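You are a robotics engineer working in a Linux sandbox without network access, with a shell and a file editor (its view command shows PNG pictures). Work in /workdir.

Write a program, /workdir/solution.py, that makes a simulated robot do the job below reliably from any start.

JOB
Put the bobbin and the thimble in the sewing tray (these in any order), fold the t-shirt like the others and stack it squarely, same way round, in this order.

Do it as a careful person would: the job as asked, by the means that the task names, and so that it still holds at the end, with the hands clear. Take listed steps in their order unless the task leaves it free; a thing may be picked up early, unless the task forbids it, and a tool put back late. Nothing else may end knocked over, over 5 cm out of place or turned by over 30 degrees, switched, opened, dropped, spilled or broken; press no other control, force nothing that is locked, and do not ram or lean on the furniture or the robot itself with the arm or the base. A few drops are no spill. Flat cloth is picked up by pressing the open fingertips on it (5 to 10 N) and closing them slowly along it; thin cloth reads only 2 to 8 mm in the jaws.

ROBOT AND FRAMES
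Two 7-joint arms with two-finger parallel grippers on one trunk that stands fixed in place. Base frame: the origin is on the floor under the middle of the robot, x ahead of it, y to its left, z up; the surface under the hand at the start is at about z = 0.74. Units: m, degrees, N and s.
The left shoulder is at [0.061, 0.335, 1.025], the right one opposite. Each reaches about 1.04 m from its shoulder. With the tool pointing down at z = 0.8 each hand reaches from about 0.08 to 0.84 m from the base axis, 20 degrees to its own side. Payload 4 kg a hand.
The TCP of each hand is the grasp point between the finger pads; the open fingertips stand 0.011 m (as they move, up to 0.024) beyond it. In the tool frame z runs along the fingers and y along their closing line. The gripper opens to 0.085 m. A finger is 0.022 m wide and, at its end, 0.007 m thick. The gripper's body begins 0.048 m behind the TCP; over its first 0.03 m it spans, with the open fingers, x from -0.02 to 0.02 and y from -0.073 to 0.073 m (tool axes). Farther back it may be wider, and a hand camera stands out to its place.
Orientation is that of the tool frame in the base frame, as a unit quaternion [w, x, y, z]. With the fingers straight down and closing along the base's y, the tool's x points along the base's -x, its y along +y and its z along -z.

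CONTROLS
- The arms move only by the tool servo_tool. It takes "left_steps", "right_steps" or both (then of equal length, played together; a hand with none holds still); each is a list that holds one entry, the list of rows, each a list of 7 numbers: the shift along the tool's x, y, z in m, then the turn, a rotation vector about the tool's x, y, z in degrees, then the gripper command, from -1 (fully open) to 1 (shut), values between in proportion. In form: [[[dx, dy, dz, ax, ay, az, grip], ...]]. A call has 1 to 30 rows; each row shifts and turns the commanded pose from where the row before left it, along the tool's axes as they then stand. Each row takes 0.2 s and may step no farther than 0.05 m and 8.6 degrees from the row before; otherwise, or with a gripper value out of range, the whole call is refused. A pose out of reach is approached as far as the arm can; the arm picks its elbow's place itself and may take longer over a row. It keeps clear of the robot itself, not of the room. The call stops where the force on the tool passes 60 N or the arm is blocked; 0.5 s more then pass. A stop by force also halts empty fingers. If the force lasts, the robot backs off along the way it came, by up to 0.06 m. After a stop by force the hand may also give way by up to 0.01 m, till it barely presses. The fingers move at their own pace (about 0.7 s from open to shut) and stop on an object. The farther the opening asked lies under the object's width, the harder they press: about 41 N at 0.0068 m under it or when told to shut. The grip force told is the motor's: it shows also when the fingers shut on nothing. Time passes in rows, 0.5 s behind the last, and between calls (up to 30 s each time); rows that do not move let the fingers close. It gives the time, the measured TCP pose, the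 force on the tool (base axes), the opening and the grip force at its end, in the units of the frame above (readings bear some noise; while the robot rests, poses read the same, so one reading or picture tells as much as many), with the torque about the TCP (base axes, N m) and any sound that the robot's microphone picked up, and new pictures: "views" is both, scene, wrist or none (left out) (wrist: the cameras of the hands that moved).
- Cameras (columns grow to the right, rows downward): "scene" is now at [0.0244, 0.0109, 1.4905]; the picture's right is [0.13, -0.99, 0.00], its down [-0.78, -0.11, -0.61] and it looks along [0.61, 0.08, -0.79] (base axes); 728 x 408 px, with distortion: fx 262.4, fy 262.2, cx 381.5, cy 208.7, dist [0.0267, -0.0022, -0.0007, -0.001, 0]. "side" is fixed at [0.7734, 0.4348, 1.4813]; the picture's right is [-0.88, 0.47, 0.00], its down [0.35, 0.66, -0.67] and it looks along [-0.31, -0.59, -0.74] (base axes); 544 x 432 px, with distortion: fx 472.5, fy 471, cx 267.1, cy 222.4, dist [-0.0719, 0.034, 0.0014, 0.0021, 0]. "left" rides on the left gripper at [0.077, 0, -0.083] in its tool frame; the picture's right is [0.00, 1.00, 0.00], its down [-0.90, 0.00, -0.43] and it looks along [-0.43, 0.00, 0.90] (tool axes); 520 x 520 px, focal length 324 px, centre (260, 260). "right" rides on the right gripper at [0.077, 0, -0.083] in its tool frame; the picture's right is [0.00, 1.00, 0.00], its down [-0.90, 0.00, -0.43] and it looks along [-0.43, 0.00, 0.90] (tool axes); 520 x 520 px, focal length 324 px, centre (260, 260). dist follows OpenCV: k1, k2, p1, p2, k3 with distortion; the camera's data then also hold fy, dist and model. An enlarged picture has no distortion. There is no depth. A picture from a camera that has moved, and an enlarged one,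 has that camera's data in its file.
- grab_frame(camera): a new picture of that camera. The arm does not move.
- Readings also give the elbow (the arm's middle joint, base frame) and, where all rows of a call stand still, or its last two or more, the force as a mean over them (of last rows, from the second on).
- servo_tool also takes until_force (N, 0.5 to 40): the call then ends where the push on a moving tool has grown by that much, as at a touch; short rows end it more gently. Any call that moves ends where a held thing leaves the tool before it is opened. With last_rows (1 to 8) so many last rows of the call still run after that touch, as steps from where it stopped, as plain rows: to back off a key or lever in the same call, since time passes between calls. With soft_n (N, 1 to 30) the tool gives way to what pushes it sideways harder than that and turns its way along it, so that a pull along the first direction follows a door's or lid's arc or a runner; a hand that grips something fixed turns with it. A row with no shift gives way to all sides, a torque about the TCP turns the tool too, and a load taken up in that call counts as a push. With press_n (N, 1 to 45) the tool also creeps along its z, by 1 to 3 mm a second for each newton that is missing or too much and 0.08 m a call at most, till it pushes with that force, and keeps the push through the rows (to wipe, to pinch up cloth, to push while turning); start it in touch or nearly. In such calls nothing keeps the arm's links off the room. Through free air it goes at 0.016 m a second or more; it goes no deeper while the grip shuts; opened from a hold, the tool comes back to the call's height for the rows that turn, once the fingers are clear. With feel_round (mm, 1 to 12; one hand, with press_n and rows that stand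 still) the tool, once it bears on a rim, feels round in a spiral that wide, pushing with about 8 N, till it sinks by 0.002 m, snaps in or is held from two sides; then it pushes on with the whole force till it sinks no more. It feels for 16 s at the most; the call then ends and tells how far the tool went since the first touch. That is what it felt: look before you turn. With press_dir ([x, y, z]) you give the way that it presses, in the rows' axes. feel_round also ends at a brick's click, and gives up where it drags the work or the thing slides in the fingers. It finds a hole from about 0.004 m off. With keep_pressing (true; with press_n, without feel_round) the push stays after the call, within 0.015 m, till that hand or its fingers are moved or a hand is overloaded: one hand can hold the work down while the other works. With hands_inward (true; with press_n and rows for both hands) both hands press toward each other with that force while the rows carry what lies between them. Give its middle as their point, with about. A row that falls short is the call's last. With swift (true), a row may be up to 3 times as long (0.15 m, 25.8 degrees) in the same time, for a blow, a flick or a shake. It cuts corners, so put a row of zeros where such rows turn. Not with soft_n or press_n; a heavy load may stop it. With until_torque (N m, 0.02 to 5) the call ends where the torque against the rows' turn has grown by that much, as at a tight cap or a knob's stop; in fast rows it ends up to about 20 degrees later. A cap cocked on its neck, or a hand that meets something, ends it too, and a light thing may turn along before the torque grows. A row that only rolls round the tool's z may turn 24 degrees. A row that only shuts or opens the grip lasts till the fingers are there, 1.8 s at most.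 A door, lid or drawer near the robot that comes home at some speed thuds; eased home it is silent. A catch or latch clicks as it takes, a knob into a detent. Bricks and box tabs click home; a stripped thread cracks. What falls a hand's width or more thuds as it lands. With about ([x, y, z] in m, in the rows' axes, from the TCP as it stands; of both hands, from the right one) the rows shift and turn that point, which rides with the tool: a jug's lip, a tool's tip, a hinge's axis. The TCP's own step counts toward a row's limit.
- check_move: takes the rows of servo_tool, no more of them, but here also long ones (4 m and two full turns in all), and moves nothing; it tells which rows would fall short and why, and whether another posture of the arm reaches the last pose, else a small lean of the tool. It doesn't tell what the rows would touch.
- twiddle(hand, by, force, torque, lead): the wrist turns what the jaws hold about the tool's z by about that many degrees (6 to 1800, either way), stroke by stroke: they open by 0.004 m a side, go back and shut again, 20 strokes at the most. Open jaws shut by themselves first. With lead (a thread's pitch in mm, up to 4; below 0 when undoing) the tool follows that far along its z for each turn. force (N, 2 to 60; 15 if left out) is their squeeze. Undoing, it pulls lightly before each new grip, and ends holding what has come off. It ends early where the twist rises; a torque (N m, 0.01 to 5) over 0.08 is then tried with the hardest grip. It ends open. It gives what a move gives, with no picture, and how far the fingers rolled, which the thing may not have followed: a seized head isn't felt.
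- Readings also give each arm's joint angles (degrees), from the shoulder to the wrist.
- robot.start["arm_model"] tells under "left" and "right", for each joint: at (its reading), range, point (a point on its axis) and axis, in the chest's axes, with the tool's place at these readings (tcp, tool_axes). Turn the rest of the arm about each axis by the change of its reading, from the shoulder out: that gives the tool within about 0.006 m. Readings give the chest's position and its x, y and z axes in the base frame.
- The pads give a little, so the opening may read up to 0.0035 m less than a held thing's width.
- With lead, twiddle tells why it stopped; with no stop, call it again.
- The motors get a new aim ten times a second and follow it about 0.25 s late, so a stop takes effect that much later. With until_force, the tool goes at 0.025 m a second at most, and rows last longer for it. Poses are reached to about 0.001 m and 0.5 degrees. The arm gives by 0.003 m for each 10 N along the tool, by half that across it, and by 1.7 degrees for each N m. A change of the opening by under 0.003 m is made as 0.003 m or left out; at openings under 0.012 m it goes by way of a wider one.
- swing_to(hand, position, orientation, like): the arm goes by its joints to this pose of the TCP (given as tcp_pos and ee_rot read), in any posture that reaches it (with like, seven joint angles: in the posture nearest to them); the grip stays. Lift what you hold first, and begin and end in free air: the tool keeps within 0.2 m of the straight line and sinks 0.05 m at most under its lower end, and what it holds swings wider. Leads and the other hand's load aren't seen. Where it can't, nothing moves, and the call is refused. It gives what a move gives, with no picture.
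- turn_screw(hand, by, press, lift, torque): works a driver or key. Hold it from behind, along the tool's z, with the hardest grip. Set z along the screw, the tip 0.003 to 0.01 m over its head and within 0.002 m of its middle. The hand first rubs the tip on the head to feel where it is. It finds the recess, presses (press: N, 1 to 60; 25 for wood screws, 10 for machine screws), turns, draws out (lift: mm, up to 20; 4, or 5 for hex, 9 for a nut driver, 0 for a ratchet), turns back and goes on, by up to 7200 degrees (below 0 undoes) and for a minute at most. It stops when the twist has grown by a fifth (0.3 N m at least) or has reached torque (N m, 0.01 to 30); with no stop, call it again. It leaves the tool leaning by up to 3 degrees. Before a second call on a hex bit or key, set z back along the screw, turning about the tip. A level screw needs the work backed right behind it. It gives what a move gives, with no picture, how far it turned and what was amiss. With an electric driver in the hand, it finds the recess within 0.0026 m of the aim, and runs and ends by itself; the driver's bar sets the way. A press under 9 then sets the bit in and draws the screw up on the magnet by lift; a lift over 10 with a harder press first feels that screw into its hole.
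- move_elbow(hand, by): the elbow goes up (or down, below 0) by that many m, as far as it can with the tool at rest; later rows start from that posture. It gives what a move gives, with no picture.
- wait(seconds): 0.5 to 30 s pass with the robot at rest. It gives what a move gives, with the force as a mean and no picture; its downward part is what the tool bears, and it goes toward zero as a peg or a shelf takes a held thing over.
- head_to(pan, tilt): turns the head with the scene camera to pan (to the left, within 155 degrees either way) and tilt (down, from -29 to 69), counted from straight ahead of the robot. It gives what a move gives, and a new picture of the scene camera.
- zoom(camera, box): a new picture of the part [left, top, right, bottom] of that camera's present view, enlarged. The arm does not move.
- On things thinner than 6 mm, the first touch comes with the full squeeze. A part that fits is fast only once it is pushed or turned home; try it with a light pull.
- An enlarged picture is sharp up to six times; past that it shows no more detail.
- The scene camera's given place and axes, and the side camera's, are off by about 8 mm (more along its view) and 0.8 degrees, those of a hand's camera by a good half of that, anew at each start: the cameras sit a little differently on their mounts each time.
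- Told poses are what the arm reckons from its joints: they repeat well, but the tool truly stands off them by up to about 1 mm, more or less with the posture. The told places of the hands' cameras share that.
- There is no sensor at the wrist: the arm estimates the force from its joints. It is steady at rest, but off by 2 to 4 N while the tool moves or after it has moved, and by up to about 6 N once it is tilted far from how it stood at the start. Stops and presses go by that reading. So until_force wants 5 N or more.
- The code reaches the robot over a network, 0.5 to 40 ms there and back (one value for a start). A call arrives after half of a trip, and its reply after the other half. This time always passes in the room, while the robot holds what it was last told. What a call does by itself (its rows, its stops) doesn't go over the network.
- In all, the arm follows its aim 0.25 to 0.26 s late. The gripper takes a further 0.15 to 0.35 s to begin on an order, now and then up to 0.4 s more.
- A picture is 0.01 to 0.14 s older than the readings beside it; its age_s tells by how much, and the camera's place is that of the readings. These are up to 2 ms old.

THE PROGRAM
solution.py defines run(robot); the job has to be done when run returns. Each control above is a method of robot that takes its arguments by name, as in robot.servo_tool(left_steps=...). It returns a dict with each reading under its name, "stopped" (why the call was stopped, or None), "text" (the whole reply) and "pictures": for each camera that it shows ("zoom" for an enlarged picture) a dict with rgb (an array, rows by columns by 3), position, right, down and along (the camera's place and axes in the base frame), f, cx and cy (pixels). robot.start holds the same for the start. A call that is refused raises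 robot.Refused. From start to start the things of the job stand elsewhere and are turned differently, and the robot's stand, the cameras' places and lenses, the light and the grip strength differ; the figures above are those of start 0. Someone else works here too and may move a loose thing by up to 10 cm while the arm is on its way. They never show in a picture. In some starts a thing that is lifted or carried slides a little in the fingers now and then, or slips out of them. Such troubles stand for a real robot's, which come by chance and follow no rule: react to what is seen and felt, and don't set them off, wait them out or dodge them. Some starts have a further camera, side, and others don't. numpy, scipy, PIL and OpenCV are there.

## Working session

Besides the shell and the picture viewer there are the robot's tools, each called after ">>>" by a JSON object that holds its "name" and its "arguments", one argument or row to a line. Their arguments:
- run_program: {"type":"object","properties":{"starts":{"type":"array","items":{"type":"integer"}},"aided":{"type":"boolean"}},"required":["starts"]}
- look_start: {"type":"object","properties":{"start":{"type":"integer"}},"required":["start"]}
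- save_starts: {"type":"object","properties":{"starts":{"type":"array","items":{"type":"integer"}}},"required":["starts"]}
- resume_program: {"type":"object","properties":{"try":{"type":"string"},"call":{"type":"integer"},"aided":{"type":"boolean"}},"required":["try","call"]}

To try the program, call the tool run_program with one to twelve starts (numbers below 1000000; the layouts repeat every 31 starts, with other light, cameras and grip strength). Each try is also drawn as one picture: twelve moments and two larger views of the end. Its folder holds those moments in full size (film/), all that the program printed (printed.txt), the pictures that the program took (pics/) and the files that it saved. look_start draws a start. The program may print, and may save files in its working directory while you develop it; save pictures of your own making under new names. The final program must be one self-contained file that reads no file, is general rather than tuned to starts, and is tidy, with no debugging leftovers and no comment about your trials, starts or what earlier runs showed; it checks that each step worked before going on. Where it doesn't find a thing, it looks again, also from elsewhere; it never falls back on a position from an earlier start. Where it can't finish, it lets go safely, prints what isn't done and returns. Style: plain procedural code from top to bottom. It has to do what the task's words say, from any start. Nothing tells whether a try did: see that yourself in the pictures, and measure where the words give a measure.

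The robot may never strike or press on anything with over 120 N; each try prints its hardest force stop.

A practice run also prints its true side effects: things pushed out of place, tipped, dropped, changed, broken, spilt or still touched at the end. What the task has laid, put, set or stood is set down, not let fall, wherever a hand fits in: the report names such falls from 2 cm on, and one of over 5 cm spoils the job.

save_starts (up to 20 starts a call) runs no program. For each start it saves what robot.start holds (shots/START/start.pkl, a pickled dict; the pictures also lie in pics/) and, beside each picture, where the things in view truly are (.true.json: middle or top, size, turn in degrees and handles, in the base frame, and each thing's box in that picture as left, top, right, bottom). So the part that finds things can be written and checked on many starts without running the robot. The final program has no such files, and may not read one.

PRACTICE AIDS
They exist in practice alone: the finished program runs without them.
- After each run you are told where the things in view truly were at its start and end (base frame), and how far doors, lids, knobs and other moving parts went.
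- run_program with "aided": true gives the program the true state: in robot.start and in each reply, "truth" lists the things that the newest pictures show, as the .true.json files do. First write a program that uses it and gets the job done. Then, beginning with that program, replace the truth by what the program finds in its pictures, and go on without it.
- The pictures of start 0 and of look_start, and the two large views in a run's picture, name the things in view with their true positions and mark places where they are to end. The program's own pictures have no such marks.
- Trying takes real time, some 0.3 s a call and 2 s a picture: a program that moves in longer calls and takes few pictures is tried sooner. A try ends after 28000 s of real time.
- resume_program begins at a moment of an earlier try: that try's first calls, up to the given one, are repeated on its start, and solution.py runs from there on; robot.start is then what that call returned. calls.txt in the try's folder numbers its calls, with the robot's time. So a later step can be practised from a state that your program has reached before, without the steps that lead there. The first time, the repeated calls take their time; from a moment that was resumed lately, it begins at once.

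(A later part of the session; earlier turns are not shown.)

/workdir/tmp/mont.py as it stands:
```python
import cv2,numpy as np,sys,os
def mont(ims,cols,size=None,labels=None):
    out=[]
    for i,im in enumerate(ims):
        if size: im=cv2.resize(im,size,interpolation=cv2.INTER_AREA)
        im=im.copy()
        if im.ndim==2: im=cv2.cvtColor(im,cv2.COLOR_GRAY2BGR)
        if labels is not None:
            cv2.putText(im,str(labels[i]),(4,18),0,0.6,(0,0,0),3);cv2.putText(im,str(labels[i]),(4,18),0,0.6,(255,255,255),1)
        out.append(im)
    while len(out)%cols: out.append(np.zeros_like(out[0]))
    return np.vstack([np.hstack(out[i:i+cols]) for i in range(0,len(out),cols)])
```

```bash
cd /workdir && cat src/a_base.py
```

```text
import itertools

import numpy as np
import cv2
from scipy import ndimage
from scipy.optimize import least_squares
from scipy.spatial import cKDTree
from scipy.spatial.transform import Rotation

HANDS = ("left", "right")
TABLE_Z = 0.74
TIP = 0.024                  # shut fingertips beyond the TCP
WRIST = 0.31                 # wrist joint behind the TCP
ARM_REACH = 0.729            # from the shoulder to the wrist joint
TRUNK = 0.05                 # radius that the arms keep out of
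UNSAFE = 1000.0              # the cost of a way that is not safe
STRAIGHT_DOWN = np.diag([-1.0, 1.0, -1.0])

state = {}


class GiveUp(Exception):
    """A step failed and there is no way left to put it right."""


# ---------------------------------------------------------------- geometry

def heading(degrees):
    a = np.radians(degrees)
    return np.stack([np.cos(a), np.sin(a)], -1)


def bearing(v):
    v = np.asarray(v)
    return np.degrees(np.arctan2(v[..., 1], v[..., 0]))


def wrap(degrees, period=360.0):
    return (degrees + period / 2) % period - period / 2


def norm(v):
    return np.linalg.norm(v, axis=-1)


def at_height(xy, height):
    """The point that far above the table."""
    xy = np.asarray(xy, float)
    return np.concatenate([xy[..., :2], np.broadcast_to(TABLE_Z + np.asarray(height, float), xy.shape[:-1])[..., None]], -1)


def turn(vector):
    """Rotation matrices from rotation vectors (radians)."""
    vector = np.asarray(vector, float)
    return Rotation.from_rotvec(vector.reshape(-1, 3)).as_matrix().reshape(vector.shape[:-1] + (3, 3))


def turn_of(matrix):
    return Rotation.from_matrix(matrix.reshape(-1, 3, 3)).as_rotvec().reshape(matrix.shape[:-2] + (3,))


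def tool_axes(yaw, lean=(0.0, 0.0)):
    """Fingers down, turned by yaw, then tipped by the level vector lean (degrees) toward where it points."""
    yaw, lean = np.radians(yaw), np.radians(lean)
    tilt = np.stack([lean[..., 1], -lean[..., 0], 0 * lean[..., 0]], -1)
    return turn(tilt) @ turn(np.multiply.outer(yaw, [0.0, 0.0, 1.0])) @ STRAIGHT_DOWN


def grip_for(opening):
    return float(np.clip(1 - 2 * opening / 0.085, -1, 1))


def tip_beyond_tcp(opening):
    return float(np.sqrt(0.05713 ** 2 - (opening / 2 - 0.0049) ** 2)) - 0.0325


# ---------------------------------------------------------------- arm model

def chain(hand, joints):
    """Joint points, joint axes, TCP and tool axes for an array of joint readings."""
    model = state["model"][hand]
    angles = np.radians(joints - model["at"])
    rot = np.broadcast_to(np.eye(3), angles.shape[:-1] + (3, 3))
    shift = np.zeros(angles.shape[:-1] + (3,)) + state["chest"]
    points, axes = [], []
    for i in range(7):
        point, axis = model["point"][i], model["axis"][i]
        points.append(rot @ point + shift)
        axes.append(rot @ axis)
        k = np.cross(np.eye(3), axis)
        a = angles[..., i, None, None]
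        rot = rot @ (np.eye(3) + np.sin(a) * k + (1 - np.cos(a)) * (k @ k))
        shift = points[-1] - rot @ point
    return np.stack(points, -2), np.stack(axes, -2), rot @ model["tcp"] + shift, rot @ model["tool_axes"].T


def follow(hand, joints, places, axes):
    """The joints along ways of poses (way, step, ...), moving as little as they can, as the arm does."""
    q = np.broadcast_to(joints, (len(places), 7)).astype(float)
    track = []
    for step in range(places.shape[1]):
        for _ in range(2):
            points, directions, tcp, rot = chain(hand, q)
            jacobian = np.concatenate([np.cross(directions, tcp[:, None] - points), directions], -1)
            off = axes[:, step] @ rot.transpose(0, 2, 1)
            twist = np.stack([off[:, 2, 1] - off[:, 1, 2], off[:, 0, 2] - off[:, 2, 0], off[:, 1, 0] - off[:, 0, 1]], -1)
            error = np.concatenate([places[:, step] - tcp, twist / 2], -1)
            weights = np.linalg.solve(jacobian.transpose(0, 2, 1) @ jacobian + 1e-4 * np.eye(6), error[..., None])
            q = q + np.clip(np.degrees(jacobian @ weights)[..., 0], -25, 25)
        track.append(q)
    return np.stack(track, 1)


# A "spot" is a hand's pose as six numbers: the shut fingertips' x, y, z, then yaw and lean as in tool_axes.

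def spot(xy, height, yaw, lean=(0.0, 0.0)):
    return np.array([xy[0], xy[1], TABLE_Z + height, yaw, lean[0], lean[1]], float)


def poses_of(spots):
    axes = tool_axes(spots[..., 3], spots[..., 4:6])
    return spots[..., :3] - TIP * axes[..., 2], axes


def between(a, b, steps):
    """Even steps from a (left out) to b; a and b may be arrays of spots."""
    share = np.arange(1, steps + 1)[:, None] / steps
    return a[..., None, :] + (b - a)[..., None, :] * share


# Balls round the gripper, its camera and the wrist: x, y, z in the tool frame and radius.
HAND_BALLS = np.array([[0, 0, 0.008, 0.016], [0, 0.022, -0.04, 0.026], [0, -0.022, -0.04, 0.026],
                       [0, 0.028, -0.082, 0.032], [0, -0.028, -0.082, 0.032], [0.08, 0, -0.095, 0.026],
                       [-0.05, 0, -0.11, 0.027], [0.058, 0, -0.17, 0.032],
                       [0, 0, -0.13, 0.047], [0, 0, -0.19, 0.048], [0, 0, -0.25, 0.048], [0, 0, -0.31, 0.056]])
ARM_RADII = np.array([0.05, 0.05, 0.052, 0.072, 0.06, 0.055, 0.052])
RADII = np.concatenate([HAND_BALLS[:, 3], ARM_RADII])
BERTHS = RADII + 0.009 * (np.arange(len(RADII)) > 10)       # the robot keeps its arms farther apart than its hands


def balls(hand, joints):
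    """The middles of the balls that wrap the arm; their sizes are RADII."""
    points, _, tcp, rot = chain(hand, joints)
    shoulder, elbow, wrist = points[..., 1, :], points[..., 3, :], points[..., 5, :]
    arm = [wrist + (elbow - wrist) * k for k in (0.25, 0.5, 0.75, 1.0)]
    arm += [elbow + (shoulder - elbow) * k for k in (0.2, 0.4, 0.6)]
    return np.concatenate([tcp[..., None, :] + HAND_BALLS[:, :3] @ np.swapaxes(rot, -1, -2), np.stack(arm, -2)], -2)


def margins(hand, joints, spots):
    """The room kept along ways of spots (way, step, 6) by the reach, each joint and the arm's bulk, in cm or in
    steps of 4 degrees, below 0 where the way is not safe. Also gives the joints along the ways."""
    places, axes = poses_of(spots)
    stretch = places - WRIST * axes[..., 2] - state["chest"] - state["model"][hand]["point"][1]
    length = norm(stretch)[..., None]
    track = follow(hand, joints, places - stretch * np.maximum(1 - ARM_REACH / length, 0), axes)
    low, high = state["model"][hand]["range"].T
    spare = np.minimum(track - low - [10, 10, 10, 0, 10, 8, 12], high - track - [10, 10, 10, 3, 10, 8, 12]) / 4
    spare[..., 5] = np.minimum(spare[..., 5], (track[..., 5] - 14) / 4)
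    return np.concatenate([(ARM_REACH - length) * 100, spare, room_gap(balls(hand, track)) * 100], -1), track


def room_gap(middles):
    """The least gaps between an arm's balls and the table top, the trunk, the walls and the tall things on the table."""
    gaps = [(middles[..., 1:, 2] - TABLE_Z - RADII[1:]).min(-1) * 4, (norm(middles[..., :2]) - RADII - TRUNK).min(-1)]
    for normal, offset in state["walls"]:
        gaps.append((middles[..., :2] @ normal - offset - RADII - state["doubt"]).min(-1))
    if "clutter" in state:
        corner, cell, distances = state["clutter"]
        cells = np.moveaxis((middles[..., 1:, :] - corner) / cell, -1, 0)
        gaps.append((ndimage.map_coordinates(distances, cells, order=1, mode="nearest") - RADII[1:]).min(-1) * 2)
    return np.stack(gaps, -1)


def arms_gap(left_joints, right_joints):
    """The gap between each ball of either arm and the other arm."""
    a, b = balls("left", left_joints), balls("right", right_joints)
    squares = (a * a).sum(-1)[..., :, None] + (b * b).sum(-1)[..., None, :] - 2 * a @ np.swapaxes(b, -1, -2)
    gaps = np.sqrt(np.maximum(squares, 0)) - BERTHS[:, None] - BERTHS
    return np.concatenate([gaps.min(-1), gaps.min(-2)], -1)


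def safety(ways, joints):
    """All margins (way, step, figure) of ways {hand: (way, step, 6)} played together from these joints; a hand with
    joints but no way holds still. Also gives the joints along the ways."""
    figures, tracks = [], {hand: q[None, None] for hand, q in joints.items()}
    for hand in ways:
        margin, tracks[hand] = margins(hand, joints[hand], ways[hand])
        figures.append(margin)
    if len(tracks) == 2:
        figures.append(arms_gap(tracks["left"], tracks["right"]) * 100)
    return np.concatenate(figures, -1), tracks


def legs_of(corners, step, angle):
    """Into how many steps each leg between the corners (hand, corner, 6) has to be cut."""
    legs = np.diff(corners, axis=1)
    roll, tip = abs(legs[..., 3]), norm(legs[..., 4:6])
    turning = np.hypot(roll, tip) + 0.25 * np.minimum(roll, tip)
    return np.maximum(np.ceil(np.maximum(norm(legs[..., :3]) / step, turning / angle).max(0) - 1e-6), 1).astype(int)


def cut(corners, counts):
    return np.concatenate([between(corners[..., i, :], corners[..., i + 1, :], n) for i, n in enumerate(counts)], -2)


# A "key" is a spot and three more numbers that tell how readily it gives, in degrees: in yaw, in lean across the
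# closing line and in lean along it.
FREE, LOOSE, STEADY, FIRM, PINCH = (60, 40, 40), (30, 35, 35), (12, 35, 35), (12, 20, 15), (10, 22, 2.5)


def key(xy, height, yaw, give, lean=(0.0, 0.0)):
    return np.r_[spot(xy, height, yaw, lean), give]


def bend(keys, others):
    """Bends the keys {hand: (key, 9)} as little as it takes to make the way through them safe, with the other hands
    at the given joints. Gives the cost, the bent spots and the joints at the first of them."""
    hands = list(keys)
    given = np.array([keys[hand] for hand in hands])
    slack, shape = given[..., 6:], given[..., 6:].shape
    openers = [easy_pose(hand, keys[hand][0]) for hand in hands]
    joints = {**others, **{hand: opener[1] for hand, opener in zip(hands, openers)}}
    corners = np.concatenate([[opener[0][None] for opener in openers], given[..., :6]], 1)
    counts = np.r_[4, legs_of(corners[:, 1:], 0.07, 22.0)]

    def trial(changes):
        turned = changes.reshape((-1,) + shape) * slack
        bent = np.repeat(corners[None], len(turned), 0)
        bent[:, :, 1:, 3] += turned[..., 0]
        yaw = bent[:, :, 1:, 3]
        bent[:, :, 1:, 4:6] += turned[..., 1:2] * heading(yaw) + turned[..., 2:3] * heading(yaw + 90)
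        bent[:, :, 0, 3] = bent[:, :, 1, 3]
        ways = cut(bent, counts)
        figures, tracks = safety({hand: ways[:, i] for i, hand in enumerate(hands)}, joints)
        figures = figures[:, 3:].reshape(len(figures), -1)
        misses = [changes, 0.4 * np.diff(turned, axis=2).reshape(len(turned), -1) / 20, 1.5 * np.minimum(figures - 1.0, 0)]
        return np.concatenate(misses, 1), figures.min(1), bent, tracks

    size = int(np.prod(shape))
    changes, shares = np.zeros(size), np.array([0, 0.03, 0.1, 0.25, 0.5, 0.75, 1.0])[:, None]
    misses, least, bent, tracks = trial(changes[None])
    best = 0
    for _ in range(20 if misses.any() else 0):
        probes = trial(changes + np.vstack([np.zeros(size), 0.02 * np.eye(size)]))[0]
        slopes = (probes[1:] - probes[0]) / 0.02
        step = np.linalg.solve(slopes @ slopes.T + 0.5 * np.eye(size), -slopes @ probes[0])
        step *= min(1.0, 35 / max(abs(step * slack.ravel()).max(), 1e-9))
        misses, least, bent, tracks = trial(changes + shares * step)
        costs = (misses ** 2).sum(1)
        best = int(np.argmin(costs))
        changes = changes + shares[best] * step
        if costs[best] > 0.98 * costs[0]:
            break
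    cost = (misses[best] ** 2).sum() + (UNSAFE if least[best] < 0 else 0)
    return cost, dict(zip(hands, bent[best, :, 1:])), {hand: tracks[hand][best, 3] for hand in hands}


def plan(options):
    """The cheapest safe way among the options {hand: [(cost, keys)]}, each also tried with the hand turned half
    round; a hand with none rests. Gives the cost, the spots, the first joints and which option each hand took."""
    others = {hand: state["rest"][hand][1] for hand in HANDS if hand not in options}
    alone = []
    for hand, choices in options.items():
        found = []
        for number, (cost, keys) in enumerate(choices):
            keys = np.array(keys)
            rolls = keys[:, 3] - middle_yaw(hand, keys)
            half_turns = sorted(range(-720, 721, 180), key=lambda more: abs(rolls + more).max())
            for more in half_turns[:1 + (abs(rolls + half_turns[1]).max() < 175)]:
                turned = keys + more * np.eye(9)[3]
                result = bend({hand: turned}, others)
                found.append((cost + result[0], cost, turned, number, result))
        alone.append(sorted(found, key=lambda choice: choice[0]))
    best = None
    for choices in sorted(itertools.product(*alone), key=lambda choices: sum(choice[0] for choice in choices))[:6]:
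        if best and best[0] < sum(choice[0] for choice in choices) + 1.0:
            break
        cost, spots, joints = choices[0][4] if others else bend({h: c[2] for h, c in zip(options, choices)}, others)
        cost += sum(choice[1] for choice in choices)
        if not best or cost < best[0]:
            best = cost, spots, joints, {hand: choice[3] for hand, choice in zip(options, choices)}
    return best


# ---------------------------------------------------------------- motion

def note(reply):
    state["now"] = reply
    trace_note(reply)  #D
    return reply


def joints_of(hand):
    return np.array(state["now"][hand + "_joint angles"], float)


def opening(hand):
    return state["now"][hand + "_opening"]


def pose(hand):
    w, x, y, z = state["now"][hand + "_ee_rot"]
    return np.array(state["now"][hand + "_tcp_pos"], float), Rotation.from_quat([x, y, z, w]).as_matrix()


def shoulder(hand):
    return state["chest"][:2] + state["model"][hand]["point"][0][:2]


def middle_yaw(hand, xy):
    """The yaw at which the wrist's roll is in the middle of its range."""
    return bearing(np.asarray(xy)[..., :2] - shoulder(hand)) + (180 if hand == "left" else -180)


def here(hand):
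    place, axes = pose(hand)
    along = axes[:, 2]
    lean = np.degrees(np.arccos(np.clip(-along[2], -1, 1))) * along[:2] / max(norm(along[:2]), 1e-9)
    yaw = bearing(-(tool_axes(0.0, lean) @ STRAIGHT_DOWN).T @ axes[:, 0])
    tip = place + TIP * along
    guess = middle_yaw(hand, tip) + joints_of(hand)[6] * (-1 if hand == "left" else 1)
    return np.array([*tip, guess + wrap(yaw - guess), *lean])


def easy_pose(hand, where):
    """A spot well within reach on the way to this one, and about the joints for it with the elbow up."""
    side = 1 if hand == "right" else -1
    az = bearing(where[:2] - shoulder(hand))
    joints = np.array([side * az, 20, 0, 90, 0, 70, side * (where[3] - middle_yaw(hand, where))])
    return spot(shoulder(hand) + 0.48 * heading(az), 0.2, where[3]), joints


def elbow_up(hand, where):
    """The joints that hold the hand at this spot with the elbow up."""
    first, joints = easy_pose(hand, where)
    return margins(hand, joints, between(first, where, 6)[None])[1][0, -1]


def play(robot, ways, **options):
    """Runs the ways {hand: (places, axes)}, with each hand's grip as last set. Gives why they ended early, or None."""
    count, done = len(next(iter(ways.values()))[0]), 0
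    for _ in range(count // 30 + 4):
        steps = {}
        for hand, (places, turns) in ways.items():
            place, axes = pose(hand)
            places, turns = np.vstack([place, places[done:done + 30]]), np.concatenate([axes[None], turns[done:done + 30]])
            shift = np.einsum("nji,nj->ni", turns[:-1], np.diff(places, axis=0))
            twist = np.degrees(turn_of(turns[:-1].transpose(0, 2, 1) @ turns[1:]))
            share = np.minimum(0.0495 / np.maximum(norm(shift), 1e-9), 1), np.minimum(8.5 / np.maximum(norm(twist), 1e-9), 1)
            rows = np.c_[shift * share[0][:, None], twist * share[1][:, None], np.full(len(shift), state["grip"][hand])]
            steps[hand + "_steps"] = [rows.tolist()]
        given = {name: value for name, value in options.items() if name != "views" or done + 30 >= count}
        stopped = note(robot.servo_tool(**steps, **given))["stopped"]
        if stopped and not ("left the tool" in stopped and min(state["grip"][hand] for hand in ways) < 0.9):
            return stopped
        done += 30 if not stopped else int(np.argmin(sum(norm(way[0][done:done + 30] - pose(hand)[0]) for hand, way in ways.items())))
        if done >= count:
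            return None
    return stopped


def hold_still(robot, openings, rows=1, **options):
    """Rows that only set the fingers of these hands; an opening of 0 shuts them."""
    for hand, width in openings.items():
        state["grip"][hand] = grip_for(width)
    steps = {hand + "_steps": [[[0, 0, 0, 0, 0, 0, state["grip"][hand]]] * rows] for hand in openings}
    return note(robot.servo_tool(**steps, **options))


def glide(robot, goals, step=0.044, **options):
    """Straight legs through the goals {hand: spots}. Gives why the arms stopped short, or None."""
    corners = np.array([np.vstack([here(hand), goal]) for hand, goal in goals.items()])
    ways = cut(corners, legs_of(corners, step, 8.0))
    return play(robot, {hand: poses_of(way) for hand, way in zip(goals, ways)}, **options)


def touch_down(robot, hand, where, step, force):
    """Lowers the hand toward the spot till it touches. The force reading jumps at times, so a touch well above
    the spot must be felt again."""
    for _ in range(4):
        before = here(hand)[2]
        glide(robot, {hand: [where]}, step, until_force=force)
        if here(hand)[2] < where[2] + 0.008 or before - here(hand)[2] < 0.002:
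            return


def stretch_of(spots, first, last=None):
    return {hand: way[first:last] for hand, way in spots.items()}


def raised(where, by):
    return where + by * np.eye(len(where))[2]


def drawn_back(where, by):
    """The spot that far back along the fingers."""
    return where - by * np.r_[tool_axes(where[3], where[4:6])[:, 2], np.zeros(len(where) - 3)]


def swing(robot, hand, joints, where=None, splits=2):
    """One swing by the joints; where the robot finds no way, in halves and at last by rows."""
    place, axes = chain(hand, joints)[2:] if where is None else poses_of(where)
    x, y, z, w = Rotation.from_matrix(axes).as_quat()
    try:
        return not note(robot.swing_to(hand=hand, position=place.tolist(), orientation=[w, x, y, z], like=joints.tolist()))["stopped"]
    except robot.Refused as e:
        trace("refused", hand, joints_of(hand), joints, str(e))  #D
        if splits:
            return swing(robot, hand, (joints + joints_of(hand)) / 2, None, splits - 1) and swing(robot, hand, joints, where, splits - 1)
        way = between(joints_of(hand), joints, int(abs(joints - joints_of(hand)).sum() / 3) + 1)
        return not play(robot, {hand: chain(hand, way)[2:]})


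def swings_between(hand, joints, end):
    """The joints to swing through from these joints {hand: joints} to end, with the arm lifted at either end where
    that keeps it clearer. Gives their cost, the room that they keep and the joints."""
    start, lift, options = joints[hand], np.eye(7)[1], []
    lack = min(room_gap(balls(hand, start[None])).min(), 0)
    for first, last in ((0, 0), (0, 14), (14, 0), (14, 14), (0, 26), (26, 0), (26, 26)):
        stops = [start - first * lift] * (first > 0) + [end - last * lift] * (last > 0) + [end]
        way = {**joints, hand: cut(np.array([start] + stops), [16] * len(stops))[1:-2]}
        room = min(room_gap(balls(hand, way[hand])).min() - lack, 0.012)
        apart = min(arms_gap(way["left"], way["right"]).min(), 0.012)
        options.append((0.003 * len(stops) + 3 * (0.012 - room) + 0.012 - apart, room, stops))
        if min(room, apart) > (0.0 if lack else 0.01):
            break
    return min(options, key=lambda option: option[0])


def travel(robot, goals):
    """Swings empty hands to the goals {hand: (spot, joints)} and a hand with none to its rest, by way of the rests
    where the way is not clear. A swing keeps clear of the other arm by itself, but not of the room."""
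    goals = {**state["rest"], **goals}
    for attempt in range(3):
        plans = []
        for resting in ([], ["left"], ["right"], ["left", "right"], ["right", "left"])[3 * min(attempt, 1):]:
            for order in (HANDS, HANDS[::-1]):
                joints, swings, total, least = {hand: joints_of(hand) for hand in HANDS}, [], 0.0, 1.0
                for hand, (where, end) in [(h, state["rest"][h]) for h in resting] + [(h, goals[h]) for h in order]:
                    if abs(end - joints[hand]).max() > 1.5:
                        cost, room, stops = swings_between(hand, joints, end)
                        swings += [(hand, stop, None) for stop in stops[:-1]] + [(hand, end, where)]
                        joints[hand], total, least = end, total + cost, min(least, room)
                plans.append((total, least, swings))
            if min(plan[0] for plan in plans) < 0.013:
                break
        total, least, swings = min(plans, key=lambda plan: plan[0])
        if total > 0.03: trace("tight travel", total, least, [(h, e.round()) for h, e, w in swings])  #D
        if least > -0.03 and all(swing(robot, *one) for one in swings):
            return
        for hand in HANDS:
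            glide(robot, {hand: [drawn_back(here(hand), 0.04)]})
    raise GiveUp("the arms found no clear way")


def set_out(robot, route):
    """Brings the hands to the first spots of a planned route and gives its spots."""
    cost, spots, joints, _ = route
    if cost >= UNSAFE:
        raise GiveUp("the work is out of the arms' safe reach")
    travel(robot, {hand: (spots[hand][0], joints[hand]) for hand in spots})
    return spots


def begin(robot):
    start = note(robot.start)
    state["chest"] = np.array(start["chest position"], float)
    state["model"] = {hand: {key: np.array(value, float) for key, value in start["arm_model"][hand].items()} for hand in HANDS}
    for model in state["model"].values():
        model["axis"] /= norm(model["axis"])[:, None]
    state["grip"] = {hand: -1.0 for hand in HANDS}
    state["walls"], state["doubt"], state["mount"], state["casts"] = [], 0.03, {}, {}
```

```bash
cd /workdir; cat tmp/x.py; cat tmp/seq.py; for s in 24 55 86 117 148 179 210 241 272 303 334 365; do echo "== $s"; grep -E "TUNE|side-1|side1|relief|strip|bundle|STOP|GIVE|slide" runs/036_start$s/log.txt | cut -c1-220; done; python3 tmp/seq.py '036_start*' 190 10
```

```text
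import sys; sys.path.insert(0,'/workdir/tmp')
from mont import *
import glob
runs=[r for n in sys.argv[1].split(',') for r in sorted(glob.glob(f'/workdir/runs/{n}_*'),key=lambda r:int(r.split('start')[-1]))]
pats=sys.argv[2].split(',');sz=int(sys.argv[3]);ims=[];lab=[]
for r in runs:
  for p in pats:
    fs=sorted(glob.glob(f'{r}/{p}.jpg'),key=os.path.getmtime)
    ims.append(cv2.resize(cv2.imread(fs[-1]),(sz,sz),interpolation=cv2.INTER_AREA) if fs else np.zeros((sz,sz,3),np.uint8));lab.append(r.split('/')[-1].replace('start','')+' '+p.strip('_*') if p==pats[0] else '')
cv2.imwrite('/workdir/tmp/a.png',mont(ims,int(sys.argv[4]) if len(sys.argv)>4 else len(pats),None,lab))
import sys; sys.path.insert(0,'/workdir/tmp')
from mont import *
import glob,re
runs=[r for n in sys.argv[1].split(',') for r in sorted(glob.glob(f'/workdir/runs/{n}'),key=lambda r:int(r.split('start')[-1]))]
sz=int(sys.argv[2]);cols=int(sys.argv[3]);skip=int(sys.argv[4]) if len(sys.argv)>4 else 2;ims=[];lab=[]
for r in runs:
  fs=sorted([f for f in glob.glob(f'{r}/*_*.jpg') if 'H_' not in f],key=lambda f:int(re.findall(r'_(\d+)\.jpg',f)[0]))[skip:]+glob.glob(f'{r}/end.jpg')
  for i in range(cols):
    ims.append(cv2.resize(cv2.imread(fs[i]),(sz,sz),interpolation=cv2.INTER_AREA) if i<len(fs) else np.zeros((sz,sz,3),np.uint8));lab.append((r.split('start')[-1]+' ' if i==0 else '')+fs[i].split('/')[-1].split('_')[0] if i<len(fs) else '')
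cv2.imwrite('/workdir/tmp/a.png',mont(ims,cols,None,lab))
== 24
0 TUNE {'hs': (0.06, 0.07, 0.04, 0.022), 'sum_h': 0.16, 'hh': (0.022, 0.028, 0.022, 0.01)}
137    relief [20. 42. 62. 66.]
214 side-1 (([ 0.572 -0.312] 100.7) 0.00431 0.01447 [[-0.092 -0.097 -0.102 -0.106 -0.11  -0.111 -0.107] [ 0.114  0.119  0.124  0.126  0.181  0.204  0.14 ]]) top None
214    relief [ 2.  4. 14. 22.]
256 side1 (([ 0.572 -0.312] 100.7) [[-0.079 -0.086 -0.094 -0.1   -0.106 -0.11  -0.107] [ 0.064  0.074  0.079  0.075  0.071  0.067  0.064]]) top None
256    relief [ 2. 12. 22. 40.]
318 bundle ([ 0.51 -0.16] 95.91) 0.1631 0.1786 top None
318    relief [16. 28. 38. 42.]
== 55
0 TUNE {'hs': (0.05, 0.055, 0.035, 0.018), 'sum_h': 0.16, 'hh': (0.022, 0.028, 0.022, 0.01)}
139    relief [16. 42. 62. 66.]
216 side-1 (([ 0.579 -0.311] 101.6) 0.00417 0.01227 [[-0.094 -0.101 -0.106 -0.107 -0.11  -0.11  -0.108] [ 0.114  0.119  0.124  0.127  0.182  0.204  0.143]]) top None
216    relief [ 4.  6. 16. 24.]
272 side1 (([ 0.579 -0.311] 101.6) [[-0.082 -0.094 -0.102 -0.105 -0.111 -0.114 -0.113] [ 0.069  0.076  0.079  0.076  0.07   0.066  0.061]]) top None
272    relief [ 4. 12. 22. 34.]
272 route slide 0.4563 {'left': 0, 'right': 0} real 671 None
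324 STOP stopped in row 3 (right hand): the held thing left the tool; the commanded pose is now the measured one [ 32.  58. -15.  51.  10.  71.  76.] [  21.   30.   16.  109.  -20.   41. -110.] [ 1. -0.  1.] [-2.  2. -1.
345 strip ([ 0.455 -0.307] 62.88) 0.3363 0.1772 top None
345    relief [ 4. 12. 20. 48.]
401 bundle ([ 0.518 -0.168] 61.83) 0.1685 0.1764 top None
401    relief [ 8. 32. 42. 58.]
401 route slide 0 {'left': 0} real 976 None
435 bundle ([ 0.58  -0.176] 106.8) 0.169 0.1773 top None
435    relief [12. 26. 38. 48.]
== 86
0 TUNE {'hs': (0.065, 0.08, 0.055, 0.035), 'sum_h': 0.16, 'hh': (0.022, 0.028, 0.022, 0.01)}
138    relief [16. 42. 60. 64.]
218 side-1 (([ 0.585 -0.309] 103.6) 0.00412 0.01146 [[-0.102 -0.107 -0.109 -0.11  -0.109 -0.108 -0.105] [ 0.114  0.119  0.124  0.125  0.181  0.203  0.142]]) top None
218    relief [ 2.  4. 12. 20.]
276 side1 (([ 0.585 -0.309] 103.6) [[-0.094 -0.099 -0.104 -0.105 -0.105 -0.104 -0.103] [ 0.07   0.073  0.075  0.073  0.071  0.07   0.069]]) top None
276    relief [ 2. 12. 20. 40.]
342 bundle ([ 0.524 -0.164] 102.2) 0.1701 0.1817 top None
342    relief [14. 24. 34. 64.]
== 117
0 TUNE {'hs': (0.06, 0.07, 0.04, 0.022), 'sum_h': 0.145, 'hh': (0.022, 0.028, 0.022, 0.01)}
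138    relief [14. 42. 62. 64.]
215 side-1 (([ 0.581 -0.309] 102.4) 0.004424 0.01416 [[-0.091 -0.099 -0.102 -0.105 -0.107 -0.106 -0.104] [ 0.115  0.12   0.124  0.125  0.181  0.203  0.139]]) top None
215    relief [ 4.  6. 14. 24.]
270 side1 (([ 0.581 -0.309] 102.4) [[-0.081 -0.092 -0.098 -0.103 -0.108 -0.109 -0.108] [ 0.054  0.067  0.073  0.071  0.067  0.064  0.061]]) top None
270    relief [ 4. 12. 22. 30.]
270 route slide 0.4561 {'left': 0, 'right': 0} real 677 None
345 strip ([ 0.431 -0.296] 55.07) 0.3412 0.169 top None
345    relief [ 4. 12. 20. 28.]
416 bundle ([ 0.522 -0.156] 51.56) 0.1655 0.1737 top None
416    relief [12. 24. 32. 42.]
416 route slide 0 {'left': 0} real 1004 None
454 bundle ([ 0.6   -0.171] 108.4) 0.1673 0.1733 top None
454    relief [12. 22. 30. 32.]
502 STOP stopped in row 2 (right hand): the held thing left the tool; the commanded pose is now the measured one [-17.   5.   3. 102.  -0.  73.   1.] [-10.  45.  -1.  76.   1.  59.  13.] [ 2. -0.  1.] [ 0. -2. -0.]
== 148
0 TUNE {'hs': (0.05, 0.055, 0.035, 0.018), 'sum_h': 0.145, 'hh': (0.022, 0.028, 0.022, 0.01)}
140    relief [18. 42. 62. 66.]
221 side-1 (([ 0.593 -0.304] 106.7) 0.003875 0.01133 [[-0.088 -0.099 -0.105 -0.111 -0.115 -0.118 -0.116] [ 0.115  0.119  0.123  0.125  0.182  0.203  0.14 ]]) top None
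221    relief [ 4.  4. 14. 24.]
272 side1 (([ 0.593 -0.304] 106.7) [[-0.081 -0.091 -0.098 -0.103 -0.107 -0.109 -0.105] [ 0.058  0.07   0.079  0.08   0.08   0.081  0.081]]) top None
272    relief [ 4. 14. 24. 56.]
272 route slide 0.4563 {'left': 0, 'right': 0} real 761 None
347 strip ([ 0.448 -0.307] 63.17) 0.3311 0.1784 top None
347    relief [ 4. 14. 20. 28.]
412 bundle ([ 0.513 -0.16 ] 59.1) 0.1676 0.1849 top None
412    relief [12. 28. 38. 42.]
412 route slide 0 {'left': 0} real 1045 None
450 bundle ([ 0.582 -0.169] 107.9) 0.1705 0.1843 top None
450    relief [12. 24. 36. 40.]
== 179
0 TUNE {'hs': (0.065, 0.08, 0.055, 0.035), 'sum_h': 0.145, 'hh': (0.022, 0.028, 0.022, 0.01)}
139    relief [16. 42. 62. 66.]
218 side-1 (([ 0.589 -0.296] 107.6) 0.00444 0.01443 [[-0.091 -0.094 -0.094 -0.095 -0.097 -0.099 -0.095] [ 0.113  0.119  0.124  0.126  0.182  0.205  0.136]]) top None
218    relief [ 6.  8. 18. 60.]
270 side1 (([ 0.589 -0.296] 107.6) [[-0.08  -0.087 -0.087 -0.088 -0.087 -0.089 -0.083] [ 0.045  0.063  0.073  0.078  0.076  0.077  0.076]]) top None
270    relief [ 4. 14. 26. 38.]
270 route slide 0.4563 {'left': 0, 'right': 0} real 729 None
346 strip ([ 0.443 -0.312] 62.96) 0.3354 0.1601 top None
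346    relief [ 4. 12. 22. 28.]
410 bundle ([ 0.52  -0.171] 61.53) 0.167 0.1779 top None
410    relief [12. 30. 38. 40.]
410 route slide 0 {'left': 0} real 984 None
446 bundle ([ 0.586 -0.179] 107.5) 0.1684 0.1763 top None
446    relief [12. 26. 34. 56.]
== 210
0 TUNE {'hs': (0.06, 0.07, 0.04, 0.022), 'sum_h': 0.16, 'hh': (0.03, 0.04, 0.03, 0.016)}
147    relief [18. 42. 62. 66.]
224 side-1 (([ 0.583 -0.306] 103.9) 0.004386 0.01415 [[-0.103 -0.104 -0.102 -0.1   -0.099 -0.101 -0.096] [ 0.117  0.12   0.123  0.126  0.181  0.204  0.137]]) top None
224    relief [ 4.  6. 14. 22.]
277 side1 (([ 0.583 -0.306] 103.9) [[-0.087 -0.091 -0.094 -0.094 -0.096 -0.099 -0.097] [ 0.084  0.082  0.079  0.074  0.071  0.067  0.064]]) top None
277    relief [ 4. 12. 20. 48.]
277 route slide 0.4561 {'left': 0, 'right': 0} real 592 None
346 strip ([ 0.436 -0.292] 54.89) 0.3433 0.1689 top None
346    relief [ 2. 10. 18. 50.]
420 bundle ([ 0.529 -0.151] 52.53) 0.1666 0.1748 top None
420    relief [14.   26.   32.   54.52]
420 route slide 0 {'left': 0} real 838 None
458 bundle ([ 0.603 -0.165] 107) 0.1686 0.1737 top None
458    relief [12. 24. 32. 42.]
== 241
0 TUNE {'hs': (0.05, 0.055, 0.035, 0.018), 'sum_h': 0.16, 'hh': (0.03, 0.04, 0.03, 0.016)}
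138    relief [16. 42. 62. 66.]
218 side-1 (([ 0.585 -0.311] 103.5) 0.004104 0.0123 [[-0.103 -0.108 -0.111 -0.11  -0.111 -0.109 -0.107] [ 0.117  0.12   0.123  0.124  0.181  0.204  0.139]]) top None
218    relief [ 4.  6. 14. 24.]
264 side1 (([ 0.585 -0.311] 103.5) [[-0.09  -0.098 -0.104 -0.106 -0.109 -0.111 -0.11 ] [ 0.077  0.081  0.081  0.075  0.07   0.065  0.062]]) top None
264    relief [ 4. 12. 20. 30.]
264 route slide 0.4565 {'left': 0, 'right': 0} real 610 None
336 strip ([ 0.435 -0.32 ] 71.82) 0.3407 0.1798 top None
336    relief [ 4. 12. 18. 30.]
394 bundle ([ 0.484 -0.169] 72.05) 0.1703 0.1802 top None
394    relief [12. 24. 30. 34.]
394 route slide 0 {'left': 0} real 827 None
429 bundle ([ 0.536 -0.156] 107.7) 0.1733 0.1789 top None
429    relief [12. 24. 30. 38.]
== 272
0 TUNE {'hs': (0.065, 0.08, 0.055, 0.035), 'sum_h': 0.16, 'hh': (0.03, 0.04, 0.03, 0.016)}
136    relief [18. 42. 60. 64.]
220 side-1 (([ 0.564 -0.315] 101.1) 0.004526 0.01472 [[-0.081 -0.081 -0.08  -0.078 -0.079 -0.082 -0.079] [ 0.108  0.117  0.124  0.128  0.181  0.205  0.142]]) top None
220    relief [ 2.  6. 16. 32.]
278 side1 (([ 0.564 -0.315] 101.1) [[-0.056 -0.061 -0.066 -0.069 -0.074 -0.077 -0.076] [ 0.086  0.085  0.087  0.084  0.075  0.07   0.065]]) top None
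278    relief [ 2. 16. 28. 48.]
278 route slide 0.456 {'left': 0, 'right': 0} real 688 None
352 strip ([ 0.425 -0.28 ] 47.71) 0.3377 0.1499 top None
352    relief [ 2. 14. 28. 56.]
429 bundle ([ 0.535 -0.159] 47.06) 0.1657 0.1626 top None
429    relief [16. 30. 36. 54.]
429 route slide 0 {'left': 0} real 976 None
466 bundle ([ 0.615 -0.179] 105.5) 0.1666 0.1634 top None
466    relief [14. 26. 30. 32.]
== 303
0 TUNE {'hs': (0.06, 0.07, 0.04, 0.022), 'sum_h': 0.145, 'hh': (0.03, 0.04, 0.03, 0.016)}
139    relief [20. 44. 64. 68.]
217 side-1 (([ 0.577 -0.311] 101.1) 0.004648 0.014 [[-0.094 -0.099 -0.104 -0.108 -0.112 -0.114 -0.111] [ 0.115  0.119  0.124  0.125  0.182  0.205  0.141]]) top None
217    relief [ 4.  6. 14. 20.]
264 side1 (([ 0.577 -0.311] 101.1) [[-0.076 -0.086 -0.093 -0.1   -0.106 -0.11  -0.108] [ 0.075  0.073  0.077  0.078  0.074  0.072  0.071]]) top None
264    relief [ 4. 14. 22. 36.]
264 route slide 0.4566 {'left': 0, 'right': 0} real 625 None
338 strip ([ 0.428 -0.321] 72.64) 0.3371 0.1771 top None
338    relief [ 4. 14. 22. 62.]
405 bundle ([ 0.464 -0.157] 64.98) 0.164 0.1822 top None
405    relief [14. 24. 34. 36.]
405 route slide 0 {'left': 0} real 973 None
448 bundle ([ 0.534 -0.16 ] 115.2) 0.1682 0.179 top None
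448    relief [14. 24. 30. 36.]
== 334
0 TUNE {'hs': (0.05, 0.055, 0.035, 0.018), 'sum_h': 0.145, 'hh': (0.03, 0.04, 0.03, 0.016)}
137    relief [20. 44. 62. 68.]
229 side-1 (([ 0.576 -0.301] 102.9) 0.00543 0.02026 [[-0.077 -0.081 -0.084 -0.085 -0.087 -0.088 -0.088] [ 0.11   0.118  0.124  0.127  0.182  0.205  0.138]]) top None
229    relief [ 2.  6. 16. 36.]
284 side1 (([ 0.576 -0.301] 102.9) [[-0.065 -0.071 -0.075 -0.077 -0.08  -0.083 -0.081] [ 0.075  0.082  0.085  0.088  0.083  0.087  0.084]]) top None
284    relief [ 2. 14. 28. 42.]
284 route slide 0.4563 {'left': 0, 'right': 0} real 646 None
358 strip ([ 0.419 -0.3  ] 55.54) 0.3393 0.1598 top None
358    relief [ 2. 14. 26. 52.]
434 bundle ([ 0.504 -0.155] 49.18) 0.1647 0.1755 top None
434    relief [14. 28. 34. 36.]
434 route slide 0 {'left': 0} real 967 None
471 bundle ([ 0.586 -0.172] 108.7) 0.1669 0.1731 top None
471    relief [14. 26. 30. 36.]
== 365
0 TUNE {'hs': (0.065, 0.08, 0.055, 0.035), 'sum_h': 0.145, 'hh': (0.03, 0.04, 0.03, 0.016)}
139    relief [16. 42. 62. 66.]
218 side-1 (([ 0.576 -0.318] 101.7) 0.004094 0.01324 [[-0.088 -0.092 -0.097 -0.1   -0.103 -0.103 -0.104] [ 0.114  0.119  0.124  0.126  0.181  0.205  0.141]]) top None
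218    relief [ 2.  6. 14. 18.]
273 side1 (([ 0.576 -0.318] 101.7) [[-0.071 -0.082 -0.088 -0.094 -0.098 -0.099 -0.1  ] [ 0.069  0.072  0.076  0.075  0.071  0.068  0.066]]) top None
273    relief [ 4. 12. 22. 46.]
273 route slide 0.4561 {'left': 0, 'right': 0} real 665 None
326 STOP stopped in row 3 (left hand): the held thing left the tool; the commanded pose is now the measured one [ 31.  60. -17.  45.  11.  76.  84.] [  26.   29.   20.  110.  -21.   41. -118.] [1. 1. 1.] [ 0. -1.  1.]
350 strip ([ 0.439 -0.287] 55.14) 0.3382 0.1638 top None
350    relief [ 4. 12. 18. 22.]
427 bundle ([ 0.521 -0.141] 46.37) 0.1666 0.1702 top None
427    relief [18. 26. 34. 52.]
427 route slide 0 {'left': 0} real 1010 None
462 bundle ([ 0.606 -0.162] 108.5) 0.1682 0.168 top None
462    relief [14. 24. 30. 38.]
```

```bash
cd /workdir && python3 tmp/seq.py '036_start24,036_start55,036_start86,036_start117,036_start148,036_start179' 260 6 1; cp tmp/a.png tmp/b.png; python3 tmp/seq.py '036_start210,036_start241,036_start272,036_start303,036_start334,036_start365' 260 6 1
```

```text
(no output)
```

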